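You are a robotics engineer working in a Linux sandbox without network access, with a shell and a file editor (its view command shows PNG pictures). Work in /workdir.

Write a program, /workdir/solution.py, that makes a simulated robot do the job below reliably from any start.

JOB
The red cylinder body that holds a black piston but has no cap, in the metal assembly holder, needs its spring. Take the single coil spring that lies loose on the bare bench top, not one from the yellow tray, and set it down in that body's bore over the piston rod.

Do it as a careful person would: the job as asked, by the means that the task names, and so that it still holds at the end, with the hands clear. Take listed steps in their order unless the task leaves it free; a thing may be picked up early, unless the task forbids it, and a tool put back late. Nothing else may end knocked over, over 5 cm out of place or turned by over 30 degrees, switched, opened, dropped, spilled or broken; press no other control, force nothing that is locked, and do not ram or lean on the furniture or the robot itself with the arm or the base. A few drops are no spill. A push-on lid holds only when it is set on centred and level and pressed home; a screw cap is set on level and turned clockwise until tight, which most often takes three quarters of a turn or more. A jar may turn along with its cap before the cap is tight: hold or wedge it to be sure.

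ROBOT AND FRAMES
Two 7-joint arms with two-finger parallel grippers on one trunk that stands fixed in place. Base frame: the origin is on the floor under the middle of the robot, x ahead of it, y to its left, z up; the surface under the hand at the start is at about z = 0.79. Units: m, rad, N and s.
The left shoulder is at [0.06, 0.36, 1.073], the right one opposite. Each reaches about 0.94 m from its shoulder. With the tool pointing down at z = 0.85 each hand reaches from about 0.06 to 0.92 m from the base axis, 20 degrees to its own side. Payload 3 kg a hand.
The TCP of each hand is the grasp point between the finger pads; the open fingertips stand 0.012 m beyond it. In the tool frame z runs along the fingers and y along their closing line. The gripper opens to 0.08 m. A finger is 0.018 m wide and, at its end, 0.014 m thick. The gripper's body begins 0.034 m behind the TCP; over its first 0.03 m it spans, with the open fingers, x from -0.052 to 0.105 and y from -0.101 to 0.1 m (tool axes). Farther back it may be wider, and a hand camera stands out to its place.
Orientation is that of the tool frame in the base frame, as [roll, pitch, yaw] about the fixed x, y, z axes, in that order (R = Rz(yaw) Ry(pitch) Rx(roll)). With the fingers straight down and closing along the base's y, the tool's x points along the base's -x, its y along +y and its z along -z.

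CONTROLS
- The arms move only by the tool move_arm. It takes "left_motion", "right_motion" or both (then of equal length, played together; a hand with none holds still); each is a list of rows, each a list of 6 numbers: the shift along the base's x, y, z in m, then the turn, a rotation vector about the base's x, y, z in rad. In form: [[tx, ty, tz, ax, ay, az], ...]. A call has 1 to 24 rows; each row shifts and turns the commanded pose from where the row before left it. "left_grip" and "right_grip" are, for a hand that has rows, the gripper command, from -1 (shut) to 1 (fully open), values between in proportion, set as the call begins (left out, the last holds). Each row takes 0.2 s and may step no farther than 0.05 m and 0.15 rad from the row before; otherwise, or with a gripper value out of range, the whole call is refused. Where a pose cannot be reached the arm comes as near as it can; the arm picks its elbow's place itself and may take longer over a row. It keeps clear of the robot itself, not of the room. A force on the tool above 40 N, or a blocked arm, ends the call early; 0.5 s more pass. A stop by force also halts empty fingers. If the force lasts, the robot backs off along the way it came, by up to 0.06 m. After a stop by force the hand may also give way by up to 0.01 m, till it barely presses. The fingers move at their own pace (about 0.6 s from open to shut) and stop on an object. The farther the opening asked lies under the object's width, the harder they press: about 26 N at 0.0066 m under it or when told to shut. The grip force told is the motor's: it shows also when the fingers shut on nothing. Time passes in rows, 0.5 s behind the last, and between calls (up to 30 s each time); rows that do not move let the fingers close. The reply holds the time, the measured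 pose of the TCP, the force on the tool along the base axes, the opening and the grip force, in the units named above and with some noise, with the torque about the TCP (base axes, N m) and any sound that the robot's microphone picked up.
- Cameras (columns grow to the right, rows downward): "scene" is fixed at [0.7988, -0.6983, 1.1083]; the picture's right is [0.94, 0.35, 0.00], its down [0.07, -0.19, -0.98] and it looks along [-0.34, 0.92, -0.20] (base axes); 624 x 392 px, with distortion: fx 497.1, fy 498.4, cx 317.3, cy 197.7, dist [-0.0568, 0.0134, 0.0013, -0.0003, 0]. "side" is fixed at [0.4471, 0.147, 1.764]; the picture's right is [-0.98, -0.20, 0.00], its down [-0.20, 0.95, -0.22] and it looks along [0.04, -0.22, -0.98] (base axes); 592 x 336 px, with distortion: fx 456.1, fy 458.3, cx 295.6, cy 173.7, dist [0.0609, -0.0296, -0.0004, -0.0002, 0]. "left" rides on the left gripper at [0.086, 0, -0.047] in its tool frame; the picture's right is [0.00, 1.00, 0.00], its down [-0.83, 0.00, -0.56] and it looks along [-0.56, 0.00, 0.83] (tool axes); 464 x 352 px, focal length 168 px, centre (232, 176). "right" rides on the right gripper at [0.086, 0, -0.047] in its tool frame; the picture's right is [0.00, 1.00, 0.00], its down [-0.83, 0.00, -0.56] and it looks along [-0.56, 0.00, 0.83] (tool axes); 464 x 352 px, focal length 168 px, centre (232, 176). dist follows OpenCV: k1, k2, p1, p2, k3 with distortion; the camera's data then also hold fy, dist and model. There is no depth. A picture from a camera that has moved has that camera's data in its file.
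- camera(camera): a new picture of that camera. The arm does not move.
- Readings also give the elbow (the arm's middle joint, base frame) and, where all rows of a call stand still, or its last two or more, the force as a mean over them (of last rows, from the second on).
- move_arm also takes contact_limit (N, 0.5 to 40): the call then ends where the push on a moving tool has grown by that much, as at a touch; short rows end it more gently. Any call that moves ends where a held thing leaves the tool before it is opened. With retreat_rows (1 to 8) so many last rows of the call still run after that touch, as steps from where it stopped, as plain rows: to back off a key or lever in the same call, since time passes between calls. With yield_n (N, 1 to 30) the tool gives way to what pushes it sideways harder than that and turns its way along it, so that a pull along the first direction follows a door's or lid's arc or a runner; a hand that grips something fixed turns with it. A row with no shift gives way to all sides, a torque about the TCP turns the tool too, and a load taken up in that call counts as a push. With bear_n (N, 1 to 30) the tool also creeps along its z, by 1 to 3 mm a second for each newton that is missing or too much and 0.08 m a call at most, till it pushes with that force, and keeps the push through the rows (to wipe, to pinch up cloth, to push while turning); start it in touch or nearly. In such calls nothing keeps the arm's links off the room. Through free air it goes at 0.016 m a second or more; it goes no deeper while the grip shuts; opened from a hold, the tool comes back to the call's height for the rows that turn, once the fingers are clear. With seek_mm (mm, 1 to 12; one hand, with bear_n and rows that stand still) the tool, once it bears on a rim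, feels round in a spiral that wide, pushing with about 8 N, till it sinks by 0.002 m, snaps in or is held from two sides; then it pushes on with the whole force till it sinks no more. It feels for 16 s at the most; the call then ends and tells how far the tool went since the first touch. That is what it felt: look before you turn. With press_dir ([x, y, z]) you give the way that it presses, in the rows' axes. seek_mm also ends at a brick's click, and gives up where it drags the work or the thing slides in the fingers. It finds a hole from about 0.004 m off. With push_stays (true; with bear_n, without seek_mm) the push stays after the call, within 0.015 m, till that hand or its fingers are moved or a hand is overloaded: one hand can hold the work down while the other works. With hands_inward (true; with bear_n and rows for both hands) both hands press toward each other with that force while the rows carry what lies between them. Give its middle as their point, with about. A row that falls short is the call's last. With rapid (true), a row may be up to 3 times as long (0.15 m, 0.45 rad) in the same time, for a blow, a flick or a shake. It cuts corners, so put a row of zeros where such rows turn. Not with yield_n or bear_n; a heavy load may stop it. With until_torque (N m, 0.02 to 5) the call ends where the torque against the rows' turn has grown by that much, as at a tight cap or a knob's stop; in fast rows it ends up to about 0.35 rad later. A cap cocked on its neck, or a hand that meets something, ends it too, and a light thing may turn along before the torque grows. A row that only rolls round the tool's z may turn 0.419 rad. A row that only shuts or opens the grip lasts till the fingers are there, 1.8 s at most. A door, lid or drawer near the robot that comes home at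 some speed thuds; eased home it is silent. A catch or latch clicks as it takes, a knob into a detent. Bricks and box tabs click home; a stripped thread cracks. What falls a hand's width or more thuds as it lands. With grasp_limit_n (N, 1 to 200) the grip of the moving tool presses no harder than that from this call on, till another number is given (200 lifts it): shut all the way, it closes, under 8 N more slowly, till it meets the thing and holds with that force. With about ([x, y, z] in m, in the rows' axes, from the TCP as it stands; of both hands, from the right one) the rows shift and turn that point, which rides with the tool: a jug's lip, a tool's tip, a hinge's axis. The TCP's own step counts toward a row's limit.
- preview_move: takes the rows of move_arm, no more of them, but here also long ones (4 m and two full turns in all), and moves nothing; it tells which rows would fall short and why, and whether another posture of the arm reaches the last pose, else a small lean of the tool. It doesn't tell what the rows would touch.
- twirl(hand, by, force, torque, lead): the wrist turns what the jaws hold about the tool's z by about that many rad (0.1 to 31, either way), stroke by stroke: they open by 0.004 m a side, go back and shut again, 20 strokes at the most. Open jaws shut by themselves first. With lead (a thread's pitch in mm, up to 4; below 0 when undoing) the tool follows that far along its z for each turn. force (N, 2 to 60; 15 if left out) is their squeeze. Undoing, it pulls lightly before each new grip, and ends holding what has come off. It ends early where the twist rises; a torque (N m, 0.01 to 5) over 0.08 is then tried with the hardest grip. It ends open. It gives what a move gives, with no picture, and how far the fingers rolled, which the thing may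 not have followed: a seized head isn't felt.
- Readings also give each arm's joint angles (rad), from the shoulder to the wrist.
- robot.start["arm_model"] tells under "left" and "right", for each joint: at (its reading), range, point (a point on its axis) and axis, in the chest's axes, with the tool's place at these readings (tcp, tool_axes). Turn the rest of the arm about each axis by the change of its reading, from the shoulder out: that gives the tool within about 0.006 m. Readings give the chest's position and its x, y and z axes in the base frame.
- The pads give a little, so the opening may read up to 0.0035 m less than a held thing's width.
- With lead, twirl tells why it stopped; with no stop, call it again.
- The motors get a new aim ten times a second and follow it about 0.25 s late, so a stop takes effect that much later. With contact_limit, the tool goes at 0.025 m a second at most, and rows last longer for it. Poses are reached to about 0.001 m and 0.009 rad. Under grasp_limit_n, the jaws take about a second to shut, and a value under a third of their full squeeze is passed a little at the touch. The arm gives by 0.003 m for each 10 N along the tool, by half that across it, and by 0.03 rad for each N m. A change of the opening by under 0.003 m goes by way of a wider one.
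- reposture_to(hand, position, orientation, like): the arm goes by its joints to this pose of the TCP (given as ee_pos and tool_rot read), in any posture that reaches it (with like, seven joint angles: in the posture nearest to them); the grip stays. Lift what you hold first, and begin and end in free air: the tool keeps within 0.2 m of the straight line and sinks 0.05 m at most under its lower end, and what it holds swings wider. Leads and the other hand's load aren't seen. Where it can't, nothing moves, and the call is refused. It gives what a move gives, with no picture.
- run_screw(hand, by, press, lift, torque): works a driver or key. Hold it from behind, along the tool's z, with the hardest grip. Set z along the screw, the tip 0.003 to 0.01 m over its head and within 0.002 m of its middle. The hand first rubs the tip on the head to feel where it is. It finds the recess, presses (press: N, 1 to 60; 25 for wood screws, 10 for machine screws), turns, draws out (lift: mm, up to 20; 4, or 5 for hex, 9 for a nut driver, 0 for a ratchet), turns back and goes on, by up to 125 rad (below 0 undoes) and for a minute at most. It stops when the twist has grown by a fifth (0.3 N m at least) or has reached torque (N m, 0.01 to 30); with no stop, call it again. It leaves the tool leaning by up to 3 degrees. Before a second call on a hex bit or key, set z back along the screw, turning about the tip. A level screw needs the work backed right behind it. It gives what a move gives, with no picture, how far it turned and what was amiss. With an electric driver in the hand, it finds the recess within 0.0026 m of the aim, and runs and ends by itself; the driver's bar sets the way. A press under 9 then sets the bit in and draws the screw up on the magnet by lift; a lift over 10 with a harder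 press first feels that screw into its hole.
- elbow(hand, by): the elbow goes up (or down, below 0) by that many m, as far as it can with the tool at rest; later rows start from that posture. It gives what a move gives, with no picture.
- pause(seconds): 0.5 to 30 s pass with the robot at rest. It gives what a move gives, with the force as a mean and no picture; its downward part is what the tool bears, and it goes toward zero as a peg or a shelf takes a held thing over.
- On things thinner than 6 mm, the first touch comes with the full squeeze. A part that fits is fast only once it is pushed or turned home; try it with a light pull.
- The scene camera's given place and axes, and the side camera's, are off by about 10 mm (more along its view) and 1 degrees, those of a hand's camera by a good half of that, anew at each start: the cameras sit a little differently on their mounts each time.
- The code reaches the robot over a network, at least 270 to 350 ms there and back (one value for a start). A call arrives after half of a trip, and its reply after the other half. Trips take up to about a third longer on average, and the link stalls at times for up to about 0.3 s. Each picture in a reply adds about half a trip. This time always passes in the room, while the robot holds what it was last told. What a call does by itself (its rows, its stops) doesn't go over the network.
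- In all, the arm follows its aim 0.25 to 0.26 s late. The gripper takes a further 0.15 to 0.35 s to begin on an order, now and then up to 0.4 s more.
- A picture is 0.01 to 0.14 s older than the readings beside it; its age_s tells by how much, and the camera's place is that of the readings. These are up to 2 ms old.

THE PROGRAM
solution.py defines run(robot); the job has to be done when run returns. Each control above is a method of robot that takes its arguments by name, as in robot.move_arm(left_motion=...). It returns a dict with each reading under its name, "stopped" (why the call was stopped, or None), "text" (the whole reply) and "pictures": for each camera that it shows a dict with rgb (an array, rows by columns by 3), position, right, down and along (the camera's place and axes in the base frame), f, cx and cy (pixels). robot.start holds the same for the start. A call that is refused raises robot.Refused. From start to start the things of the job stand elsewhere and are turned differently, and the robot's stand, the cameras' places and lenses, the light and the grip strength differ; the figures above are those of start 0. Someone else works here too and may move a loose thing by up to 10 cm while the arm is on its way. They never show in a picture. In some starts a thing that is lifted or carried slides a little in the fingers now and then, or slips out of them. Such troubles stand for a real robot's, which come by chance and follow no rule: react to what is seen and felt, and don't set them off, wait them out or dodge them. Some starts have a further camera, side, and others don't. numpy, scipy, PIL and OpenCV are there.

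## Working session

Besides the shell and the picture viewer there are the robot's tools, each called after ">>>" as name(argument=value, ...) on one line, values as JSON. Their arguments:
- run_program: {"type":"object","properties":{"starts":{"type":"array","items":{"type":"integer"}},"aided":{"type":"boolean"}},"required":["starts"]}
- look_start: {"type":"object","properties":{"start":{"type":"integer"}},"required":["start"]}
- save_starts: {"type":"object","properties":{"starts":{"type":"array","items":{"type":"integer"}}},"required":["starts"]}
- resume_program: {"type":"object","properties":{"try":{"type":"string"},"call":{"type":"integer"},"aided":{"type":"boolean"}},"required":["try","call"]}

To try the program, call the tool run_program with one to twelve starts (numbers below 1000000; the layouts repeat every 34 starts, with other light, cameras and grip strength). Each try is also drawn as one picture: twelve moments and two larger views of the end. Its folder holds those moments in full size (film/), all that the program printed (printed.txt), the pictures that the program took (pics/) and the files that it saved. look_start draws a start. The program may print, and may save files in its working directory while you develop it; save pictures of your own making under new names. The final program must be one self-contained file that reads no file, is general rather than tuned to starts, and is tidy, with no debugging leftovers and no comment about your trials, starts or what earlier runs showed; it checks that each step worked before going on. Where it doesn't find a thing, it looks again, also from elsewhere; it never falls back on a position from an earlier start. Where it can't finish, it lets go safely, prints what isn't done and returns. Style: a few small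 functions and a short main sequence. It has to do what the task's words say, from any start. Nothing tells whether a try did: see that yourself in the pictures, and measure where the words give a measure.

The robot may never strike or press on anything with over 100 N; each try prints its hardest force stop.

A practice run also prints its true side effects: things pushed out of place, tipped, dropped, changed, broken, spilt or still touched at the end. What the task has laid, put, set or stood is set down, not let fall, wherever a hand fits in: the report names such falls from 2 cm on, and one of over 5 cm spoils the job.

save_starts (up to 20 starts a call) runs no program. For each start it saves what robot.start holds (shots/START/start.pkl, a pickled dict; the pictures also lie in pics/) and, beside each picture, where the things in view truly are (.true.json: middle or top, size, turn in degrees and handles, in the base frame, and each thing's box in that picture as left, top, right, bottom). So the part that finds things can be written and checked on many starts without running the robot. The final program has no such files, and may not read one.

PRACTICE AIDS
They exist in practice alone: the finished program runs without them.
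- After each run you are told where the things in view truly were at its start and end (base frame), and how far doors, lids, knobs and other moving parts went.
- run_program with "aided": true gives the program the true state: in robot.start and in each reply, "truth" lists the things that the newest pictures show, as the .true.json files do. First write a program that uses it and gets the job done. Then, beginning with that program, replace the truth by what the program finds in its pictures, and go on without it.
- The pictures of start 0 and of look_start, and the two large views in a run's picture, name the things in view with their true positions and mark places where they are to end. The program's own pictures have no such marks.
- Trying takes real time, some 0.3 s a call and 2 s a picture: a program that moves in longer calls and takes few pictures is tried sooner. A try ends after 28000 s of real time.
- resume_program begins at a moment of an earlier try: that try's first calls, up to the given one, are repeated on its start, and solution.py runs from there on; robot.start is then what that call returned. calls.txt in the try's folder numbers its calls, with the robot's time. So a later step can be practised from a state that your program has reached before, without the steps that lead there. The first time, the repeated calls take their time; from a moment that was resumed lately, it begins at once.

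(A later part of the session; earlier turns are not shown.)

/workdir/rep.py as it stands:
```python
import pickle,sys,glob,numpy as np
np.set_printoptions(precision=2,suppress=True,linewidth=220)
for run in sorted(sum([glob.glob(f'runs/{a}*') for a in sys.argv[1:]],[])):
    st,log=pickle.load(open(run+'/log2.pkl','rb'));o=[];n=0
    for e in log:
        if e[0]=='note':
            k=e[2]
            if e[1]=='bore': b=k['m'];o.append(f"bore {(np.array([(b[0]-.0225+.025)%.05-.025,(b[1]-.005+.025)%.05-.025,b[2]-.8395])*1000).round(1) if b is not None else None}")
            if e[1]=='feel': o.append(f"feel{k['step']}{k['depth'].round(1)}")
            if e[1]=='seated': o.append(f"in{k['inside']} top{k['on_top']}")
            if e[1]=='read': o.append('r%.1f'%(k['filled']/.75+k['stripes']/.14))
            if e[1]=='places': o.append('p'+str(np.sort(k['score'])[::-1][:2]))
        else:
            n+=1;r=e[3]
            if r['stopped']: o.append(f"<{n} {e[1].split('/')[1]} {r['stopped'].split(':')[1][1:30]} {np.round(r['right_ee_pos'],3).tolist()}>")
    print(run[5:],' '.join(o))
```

>>> run_program(starts=[1,2,4,6,7,31], aided=true)

```text
start 1: the program ran to its end; ended at 85 s after 57 calls; force stops 0; side effects: none; picture: runs/011_start1/film.png
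truly, at the start (base frame, m): coil spring middle [0.341, -0.091, 0.798], turned 23.0 degrees; holder body bore top [0.822, -0.095, 0.82], turned -90.0 degrees; wide-bore cylinder body middle [0.681, 0.268, 0.972], turned 10.0 degrees; workpiece pallet middle [0.735, 0.3, 0.947], turned -90.0 degrees; fallen cylinder cap middle [0.716, -0.162, 0.795], turned -70.0 degrees; cap feed button middle [0.59, -0.595, 0.84], slid to -0.0 (shut 0.0, open 0.004); wide-bore cylinder body middle [0.822, -0.095, 0.829], turned -75.0 degrees; wide piston middle [0.822, -0.095, 0.831], turned -90.0 degrees; belt switch middle [0.653, -0.595, 0.849], turned to 0.0 degrees (shut -50.0, open 50.0)
truly, at the end (base frame, m): coil spring middle [0.822, -0.095, 0.832], turned 82.0 degrees; holder body bore top [0.823, -0.094, 0.82], turned -90.0 degrees; fallen cylinder cap middle [0.716, -0.162, 0.795], turned -70.0 degrees; wide-bore cylinder body middle [0.823, -0.094, 0.829], turned -75.0 degrees; wide piston middle [0.822, -0.094, 0.831], turned -90.0 degrees; spring shuttle middle [0.855, -0.314, 0.81], slid to 0.0 (shut 0.0, open 0.069); right clamp knob middle [0.92, 0.142, 0.805], turned to 0.0 degrees (shut 0.0, open 90.0); cylinder cap middle [1.023, -0.354, 0.914], turned -154.0 degrees; cylinder cap middle [1.023, -0.353, 0.904], turned 169.0 degrees; cylinder cap middle [1.023, -0.354, 0.894], turned 132.0 degrees; cylinder cap middle [1.023, -0.353, 0.884], turned 95.0 degrees; left clamp knob middle [0.913, 0.193, 0.805], turned to 0.0 degrees (shut 0.0, open 90.0); wide-bore cylinder body middle [0.681, 0.268, 0.972], turned 10.0 degrees; workpiece pallet middle [0.735, 0.3, 0.947], turned -90.0 degrees; cap pusher middle [1.023, -0.425, 0.835], slid to 0.0 (shut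 0.0, open 0.07)
truly, parts that move: cap feed button slides from 0 (shut) to 4 (open) mm: -0 at the start, -0 to -0 on the way, -0 at the end; belt switch turns from -50 (shut) to 50 (open) degrees: 0 at the start, 0 to 0 on the way, 0 at the end; spring shuttle slides from 0 (shut) to 69 (open) mm: 0 at the start, 0 to 0 on the way, 0 at the end; right clamp knob turns from 0 (shut) to 90 (open) degrees: 0 at the start, 0 to 0 on the way, 0 at the end; left clamp knob turns from 0 (shut) to 90 (open) degrees: 0 at the start, 0 to 0 on the way, 0 at the end; cap pusher slides from 0 (shut) to 70 (open) mm: 0 at the start, 0 to 0 on the way, 0 at the end
Done: the spring sits in the bore, over the piston rod.

start 2: the program ran to its end; ended at 76 s after 53 calls; force stops 0; side effects: none; picture: runs/011_start2/film.png
truly, at the start (base frame, m): coil spring middle [0.512, -0.059, 0.798], turned -2.0 degrees; holder body bore top [0.822, -0.045, 0.82], turned -90.0 degrees; wide-bore cylinder body middle [0.681, 0.318, 0.972], turned 10.0 degrees; workpiece pallet middle [0.735, 0.35, 0.947], turned -90.0 degrees; cap feed button middle [0.59, -0.545, 0.84], slid to -0.0 (shut 0.0, open 0.004); workpiece pallet middle [0.908, 0.35, 0.947], turned -90.0 degrees; fallen cylinder cap middle [0.716, -0.112, 0.795], turned -70.0 degrees; wide-bore cylinder body middle [0.822, -0.045, 0.829], turned -75.0 degrees; wide piston middle [0.822, -0.045, 0.831], turned -90.0 degrees; belt switch middle [0.653, -0.545, 0.849], turned to 0.0 degrees (shut -50.0, open 50.0); left clamp knob middle [0.913, 0.243, 0.805], turned to 0.0 degrees (shut 0.0, open 90.0); right clamp knob middle [0.92, 0.192, 0.805], turned to 0.0 degrees (shut 0.0, open 90.0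); spring feed button middle [0.59, -0.597, 0.84], slid to -0.0 (shut 0.0, open 0.004); air valve middle [0.653, -0.609, 0.849], turned to 90.0 degrees (shut 0.0, open 90.0); spring shuttle middle [0.855, -0.264, 0.81], slid to 0.0 (shut 0.0, open 0.069)
truly, at the end (base frame, m): coil spring middle [0.822, -0.045, 0.832], turned 4.0 degrees; holder body bore top [0.822, -0.045, 0.82], turned -90.0 degrees; fallen cylinder cap middle [0.716, -0.112, 0.795], turned -70.0 degrees; wide-bore cylinder body middle [0.822, -0.045, 0.829], turned -75.0 degrees; wide piston middle [0.823, -0.045, 0.831], turned -90.0 degrees; spring shuttle middle [0.855, -0.264, 0.81], slid to 0.0 (shut 0.0, open 0.069); right clamp knob middle [0.92, 0.192, 0.805], turned to 0.0 degrees (shut 0.0, open 90.0); cylinder cap middle [1.023, -0.304, 0.914], turned -154.0 degrees; cylinder cap middle [1.023, -0.303, 0.904], turned 169.0 degrees; cylinder cap middle [1.023, -0.304, 0.894], turned 132.0 degrees; left clamp knob middle [0.913, 0.243, 0.805], turned to 0.0 degrees (shut 0.0, open 90.0); wide-bore cylinder body middle [0.681, 0.318, 0.972], turned 10.0 degrees; cap pusher middle [1.023, -0.375, 0.835], slid to 0.0 (shut 0.0, open 0.07); workpiece pallet middle [0.735, 0.35, 0.947], turned -90.0 degrees
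truly, parts that move: cap feed button slides from 0 (shut) to 4 (open) mm: -0 at the start, -0 to -0 on the way, -0 at the end; belt switch turns from -50 (shut) to 50 (open) degrees: 0 at the start, 0 to 0 on the way, 0 at the end; left clamp knob turns from 0 (shut) to 90 (open) degrees: 0 at the start, 0 to 0 on the way, 0 at the end; right clamp knob turns from 0 (shut) to 90 (open) degrees: 0 at the start, 0 to 0 on the way, 0 at the end; spring feed button slides from 0 (shut) to 4 (open) mm: -0 at the start, -0 to -0 on the way, -0 at the end; air valve turns from 0 (shut) to 90 (open) degrees: 90 at the start, 90 to 90 on the way, 90 at the end; spring shuttle slides from 0 (shut) to 69 (open) mm: 0 at the start, 0 to 0 on the way, 0 at the end; cap pusher slides from 0 (shut) to 70 (open) mm: 0 at the start, 0 to 0 on the way, 0 at the end
Done: the spring sits in the bore, over the piston rod.

start 4: the program ran to its end; ended at 93 s after 63 calls; force stops 0; side effects: none; picture: runs/011_start4/film.png
truly, at the start (base frame, m): coil spring middle [0.321, -0.196, 0.798], turned 48.0 degrees; holder body bore top [0.772, -0.045, 0.82], turned -90.0 degrees; wide-bore cylinder body middle [0.631, 0.318, 0.972], turned 10.0 degrees; workpiece pallet middle [0.685, 0.35, 0.947], turned -90.0 degrees; cap feed button middle [0.54, -0.545, 0.84], slid to -0.0 (shut 0.0, open 0.004); belt switch middle [0.603, -0.545, 0.849], turned to 0.0 degrees (shut -50.0, open 50.0); fallen cylinder cap middle [0.666, -0.112, 0.795], turned -70.0 degrees; wide-bore cylinder body middle [0.772, -0.045, 0.829], turned -75.0 degrees; wide piston middle [0.772, -0.045, 0.831], turned -90.0 degrees; spring feed button middle [0.54, -0.597, 0.84],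 slid to -0.0 (shut 0.0, open 0.004); air valve middle [0.603, -0.609, 0.849], turned to 90.0 degrees (shut 0.0, open 90.0); test button middle [0.54, -0.649, 0.84], slid to -0.0 (shut 0.0, open 0.004); spring shuttle middle [0.805, -0.264, 0.81], slid to 0.0 (shut 0.0, open 0.069); right clamp knob middle [0.87, 0.192, 0.805], turned to 0.0 degrees (shut 0.0, open 90.0); workpiece pallet middle [0.858, 0.35, 0.947], turned -90.0 degrees; left clamp knob middle [0.863, 0.243, 0.805], turned to 0.0 degrees (shut 0.0, open 90.0)
truly, at the end (base frame, m): coil spring middle [0.772, -0.046, 0.832], turned 149.0 degrees; holder body bore top [0.772, -0.045, 0.82], turned -90.0 degrees; wide-bore cylinder body middle [0.772, -0.045, 0.829], turned -75.0 degrees; wide piston middle [0.772, -0.045, 0.831], turned -90.0 degrees; fallen cylinder cap middle [0.666, -0.112, 0.795], turned -70.0 degrees; spring shuttle middle [0.805, -0.264, 0.81], slid to 0.0 (shut 0.0, open 0.069); right clamp knob middle [0.87, 0.192, 0.805], turned to 0.0 degrees (shut 0.0, open 90.0); left clamp knob middle [0.863, 0.243, 0.805], turned to 0.0 degrees (shut 0.0, open 90.0); wide-bore cylinder body middle [0.631, 0.318, 0.972], turned 10.0 degrees; cap pusher middle [0.973, -0.375, 0.835], slid to 0.0 (shut 0.0, open 0.07); workpiece pallet middle [0.685, 0.35, 0.947], turned -90.0 degrees
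truly, parts that move: cap feed button slides from 0 (shut) to 4 (open) mm: -0 at the start, -0 to -0 on the way, -0 at the end; belt switch turns from -50 (shut) to 50 (open) degrees: 0 at the start, 0 to 0 on the way, 0 at the end; spring feed button slides from 0 (shut) to 4 (open) mm: -0 at the start, -0 to -0 on the way, -0 at the end; air valve turns from 0 (shut) to 90 (open) degrees: 90 at the start, 90 to 90 on the way, 90 at the end; test button slides from 0 (shut) to 4 (open) mm: -0 at the start, -0 to -0 on the way, -0 at the end; spring shuttle slides from 0 (shut) to 69 (open) mm: 0 at the start, 0 to 0 on the way, 0 at the end; right clamp knob turns from 0 (shut) to 90 (open) degrees: 0 at the start, 0 to 0 on the way, 0 at the end; left clamp knob turns from 0 (shut) to 90 (open) degrees: 0 at the start, 0 to 0 on the way, 0 at the end
Done: the spring sits in the bore, over the piston rod.

start 6: the program ran to its end; ended at 91 s after 69 calls; force stops 0; side effects: none; picture: runs/011_start6/film.png
truly, at the start (base frame, m): coil spring middle [0.535, 0.076, 0.798], turned 106.0 degrees; holder body bore top [0.872, -0.045, 0.82], turned -90.0 degrees; wide-bore cylinder body middle [0.731, 0.318, 0.972], turned 10.0 degrees; workpiece pallet middle [0.785, 0.35, 0.947], turned -90.0 degrees; fallen cylinder cap middle [0.766, -0.112, 0.795], turned -70.0 degrees; cap feed button middle [0.64, -0.545, 0.84], slid to -0.0 (shut 0.0, open 0.004); belt switch middle [0.703, -0.545, 0.849], turned to 0.0 degrees (shut -50.0, open 50.0); wide-bore cylinder body middle [0.872, -0.045, 0.829], turned -75.0 degrees; wide piston middle [0.872, -0.045, 0.831], turned -90.0 degrees; spring shuttle middle [0.905, -0.264, 0.81],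 slid to 0.0 (shut 0.0, open 0.069); spring feed button middle [0.64, -0.597, 0.84], slid to -0.0 (shut 0.0, open 0.004)
truly, at the end (base frame, m): coil spring middle [0.872, -0.046, 0.832], turned 125.0 degrees; holder body bore top [0.872, -0.045, 0.82], turned -90.0 degrees; fallen cylinder cap middle [0.766, -0.112, 0.795], turned -70.0 degrees; wide-bore cylinder body middle [0.872, -0.045, 0.829], turned -75.0 degrees; wide piston middle [0.872, -0.045, 0.831], turned -90.0 degrees; spring shuttle middle [0.905, -0.264, 0.81], slid to 0.0 (shut 0.0, open 0.069); right clamp knob middle [0.97, 0.192, 0.805], turned to 0.0 degrees (shut 0.0, open 90.0); cylinder cap middle [1.073, -0.304, 0.914], turned -154.0 degrees; cylinder cap middle [1.073, -0.303, 0.904], turned 169.0 degrees; cylinder cap middle [1.073, -0.304, 0.894], turned 132.0 degrees; cylinder cap middle [1.073, -0.303, 0.884], turned 95.0 degrees; left clamp knob middle [0.963, 0.243, 0.805], turned to 0.0 degrees (shut 0.0, open 90.0); wide-bore cylinder body middle [0.731, 0.318, 0.972], turned 10.0 degrees; cap pusher middle [1.073, -0.375, 0.835], slid to 0.0 (shut 0.0, open 0.07); workpiece pallet middle [0.785, 0.35, 0.947], turned -90.0 degrees
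truly, parts that move: cap feed button slides from 0 (shut) to 4 (open) mm: -0 at the start, -0 to -0 on the way, -0 at the end; belt switch turns from -50 (shut) to 50 (open) degrees: 0 at the start, 0 to 0 on the way, 0 at the end; spring shuttle slides from 0 (shut) to 69 (open) mm: 0 at the start, 0 to 0 on the way, 0 at the end; spring feed button slides from 0 (shut) to 4 (open) mm: -0 at the start, -0 to -0 on the way, -0 at the end; right clamp knob turns from 0 (shut) to 90 (open) degrees: 0 at the start, 0 to 0 on the way, 0 at the end; left clamp knob turns from 0 (shut) to 90 (open) degrees: 0 at the start, 0 to 0 on the way, 0 at the end; cap pusher slides from 0 (shut) to 70 (open) mm: 0 at the start, 0 to 0 on the way, 0 at the end
Done: the spring sits in the bore, over the piston rod.

start 7: the program ran to its end; ended at 75 s after 54 calls; force stops 0; side effects: none; picture: runs/011_start7/film.png
truly, at the start (base frame, m): coil spring middle [0.389, -0.038, 0.798], turned 72.0 degrees; holder body bore top [0.822, -0.095, 0.82], turned -90.0 degrees; wide-bore cylinder body middle [0.681, 0.268, 0.972], turned 10.0 degrees; workpiece pallet middle [0.735, 0.3, 0.947], turned -90.0 degrees; workpiece pallet middle [0.908, 0.3, 0.947], turned -90.0 degrees; fallen cylinder cap middle [0.716, -0.162, 0.795], turned -70.0 degrees; cap feed button middle [0.59, -0.595, 0.84], slid to -0.0 (shut 0.0, open 0.004); left clamp knob middle [0.913, 0.193, 0.805], turned to 0.0 degrees (shut 0.0, open 90.0); right clamp knob middle [0.92, 0.142, 0.805], turned to 0.0 degrees (shut 0.0, open 90.0); belt switch middle [0.653, -0.595, 0.849], turned to 0.0 degrees (shut -50.0, open 50.0); wide-bore cylinder body middle [0.822, -0.095,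 0.829], turned -75.0 degrees; wide piston middle [0.822, -0.095, 0.831], turned -90.0 degrees; spring feed button middle [0.59, -0.647, 0.84], slid to -0.0 (shut 0.0, open 0.004)
truly, at the end (base frame, m): coil spring middle [0.824, -0.095, 0.832], turned 92.0 degrees; holder body bore top [0.823, -0.095, 0.82], turned -90.0 degrees; wide-bore cylinder body middle [0.823, -0.095, 0.829], turned -75.0 degrees; wide piston middle [0.823, -0.095, 0.831], turned -90.0 degrees; fallen cylinder cap middle [0.716, -0.162, 0.795], turned -70.0 degrees; spring shuttle middle [0.855, -0.314, 0.81], slid to 0.0 (shut 0.0, open 0.069); right clamp knob middle [0.92, 0.142, 0.805], turned to 0.0 degrees (shut 0.0, open 90.0); cylinder cap middle [1.023, -0.354, 0.914], turned -154.0 degrees; cylinder cap middle [1.023, -0.353, 0.904], turned 169.0 degrees; cylinder cap middle [1.023, -0.354, 0.894], turned 132.0 degrees; cylinder cap middle [1.023, -0.353, 0.884], turned 95.0 degrees; left clamp knob middle [0.913, 0.193, 0.805], turned to 0.0 degrees (shut 0.0, open 90.0); wide-bore cylinder body middle [0.681, 0.268, 0.972], turned 10.0 degrees; workpiece pallet middle [0.735, 0.3, 0.947], turned -90.0 degrees; cap pusher middle [1.023, -0.425, 0.835], slid to 0.0 (shut 0.0, open 0.07)
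truly, parts that move: cap feed button slides from 0 (shut) to 4 (open) mm: -0 at the start, -0 to -0 on the way, -0 at the end; left clamp knob turns from 0 (shut) to 90 (open) degrees: 0 at the start, 0 to 0 on the way, 0 at the end; right clamp knob turns from 0 (shut) to 90 (open) degrees: 0 at the start, 0 to 0 on the way, 0 at the end; belt switch turns from -50 (shut) to 50 (open) degrees: 0 at the start, 0 to 0 on the way, 0 at the end; spring feed button slides from 0 (shut) to 4 (open) mm: -0 at the start, -0 to -0 on the way, -0 at the end; spring shuttle slides from 0 (shut) to 69 (open) mm: 0 at the start, 0 to 0 on the way, 0 at the end; cap pusher slides from 0 (shut) to 70 (open) mm: 0 at the start, 0 to 0 on the way, 0 at the end
Done: the spring sits in the bore, over the piston rod.

start 31: the program ran to its end; ended at 75 s after 55 calls; force stops 0; side effects: none; picture: runs/011_start31/film.png
truly, at the start (base frame, m): coil spring middle [0.584, -0.121, 0.798], turned -122.0 degrees; holder body bore top [0.872, -0.045, 0.82], turned -90.0 degrees; wide-bore cylinder body middle [0.731, 0.318, 0.972], turned 10.0 degrees; workpiece pallet middle [0.784, 0.35, 0.947], turned -90.0 degrees; wide-bore cylinder body middle [0.872, -0.045, 0.829], turned -75.0 degrees; wide piston middle [0.873, -0.045, 0.831], turned -90.0 degrees; workpiece pallet middle [0.958, 0.35, 0.947], turned -90.0 degrees; cap feed button middle [0.64, -0.545, 0.84], slid to -0.0 (shut 0.0, open 0.004); fallen cylinder cap middle [0.766, -0.112, 0.795], turned -70.0 degrees; right clamp knob middle [0.97, 0.192, 0.805], turned to 0.0 degrees (shut 0.0, open 90.0); left clamp knob middle [0.963, 0.243, 0.805], turned to 0.0 degrees (shut 0.0, open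 90.0); belt switch middle [0.703, -0.545, 0.849], turned to 0.0 degrees (shut -50.0, open 50.0); spring feed button middle [0.64, -0.597, 0.84], slid to -0.0 (shut 0.0, open 0.004); air valve middle [0.703, -0.609, 0.849], turned to 90.0 degrees (shut 0.0, open 90.0); spring shuttle middle [0.905, -0.264, 0.81], slid to 0.0 (shut 0.0, open 0.069); test button middle [0.64, -0.649, 0.84], slid to -0.0 (shut 0.0, open 0.004)
truly, at the end (base frame, m): coil spring middle [0.871, -0.045, 0.832], turned -100.0 degrees; holder body bore top [0.872, -0.045, 0.82], turned -90.0 degrees; fallen cylinder cap middle [0.766, -0.112, 0.795], turned -70.0 degrees; wide-bore cylinder body middle [0.872, -0.045, 0.829], turned -75.0 degrees; wide piston middle [0.872, -0.045, 0.831], turned -90.0 degrees; spring shuttle middle [0.905, -0.264, 0.81], slid to 0.0 (shut 0.0, open 0.069); right clamp knob middle [0.97, 0.192, 0.805], turned to 0.0 degrees (shut 0.0, open 90.0); cylinder cap middle [1.073, -0.303, 0.914], turned -154.0 degrees; cylinder cap middle [1.073, -0.303, 0.904], turned 169.0 degrees; cylinder cap middle [1.073, -0.303, 0.894], turned 132.0 degrees; cylinder cap middle [1.073, -0.303, 0.884], turned 95.0 degrees; cylinder cap middle [1.073, -0.303, 0.874], turned 58.0 degrees; cylinder cap middle [1.073, -0.303, 0.865], turned 21.0 degrees; left clamp knob middle [0.963, 0.243, 0.805], turned to 0.0 degrees (shut 0.0, open 90.0); wide-bore cylinder body middle [0.731, 0.318, 0.972], turned 10.0 degrees; workpiece pallet middle [0.784, 0.35, 0.947], turned -90.0 degrees
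truly, parts that move: cap feed button slides from 0 (shut) to 4 (open) mm: -0 at the start, -0 to -0 on the way, -0 at the end; right clamp knob turns from 0 (shut) to 90 (open) degrees: 0 at the start, 0 to 0 on the way, 0 at the end; left clamp knob turns from 0 (shut) to 90 (open) degrees: 0 at the start, 0 to 0 on the way, 0 at the end; belt switch turns from -50 (shut) to 50 (open) degrees: 0 at the start, 0 to 0 on the way, 0 at the end; spring feed button slides from 0 (shut) to 4 (open) mm: -0 at the start, -0 to -0 on the way, -0 at the end; air valve turns from 0 (shut) to 90 (open) degrees: 90 at the start, 90 to 90 on the way, 90 at the end; spring shuttle slides from 0 (shut) to 69 (open) mm: 0 at the start, 0 to 0 on the way, 0 at the end; test button slides from 0 (shut) to 4 (open) mm: -0 at the start, -0 to -0 on the way, -0 at the end
Done: the spring sits in the bore, over the piston rod.
```

```bash
cd /workdir; python rep.py 011
```

```text
011_start1 bore [-0.  -0.1 -2.2] p[0.56] p[0.53] r0.8 p[0.53] r0.7 feel(0, 0)[ 0.4 -0.2  3. ] in[0.26 0.4  0.5 ] top[-0.02  0.04  0.06]
011_start2 bore [-0.2  0.2  0.9] p[0.55] p[0.55] r0.5 p[0.53] r0.5 feel(0, 0)[-0.3  0.3  2.8] in[0.2  0.39 0.43] top[-0.03 -0.01  0.01]
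011_start31 bore [ 0.1  0.5 -0.5] p[0.57] p[0.55] r0.7 p[0.56] r0.6 feel(0, 0)[ 0.8 -0.   3.1] in[0.23 0.35 0.59] top[0.04 0.07 0.1 ]
011_start4 bore [0.  0.4 0.5] p[0.52 0.18] p[] p[0.55 0.22] p[0.56] r0.6 p[0.57] r0.4 feel(0, 0)[-0.   0.2  3.8] in[0.29 0.48 0.54] top[0.   0.01 0.04]
011_start6 bore [0.  0.1 0. ] p[0.64 0.22] p[] p[0.63 0.22] p[0.6] r0.6 p[0.62] r0.5 <52 set_in_bore the force on the tool changed [0.872, -0.046, 0.865]> feel(0, 0)[ 0.   0.5 -3.5] feel(1.6, 0)[-2.3 -0.5  3.3] in[0.28 0.5  0.5 ] top[0.03 0.05 0.07]
011_start7 bore [ 0.1 -0.   0.5] p[0.61 0.28] p[0.56] r0.6 p[0.58] r0.4 feel(0, 0)[ 0.  -0.1  4.4] in[0.21 0.44 0.55] top[0.03 0.07 0.08]
```

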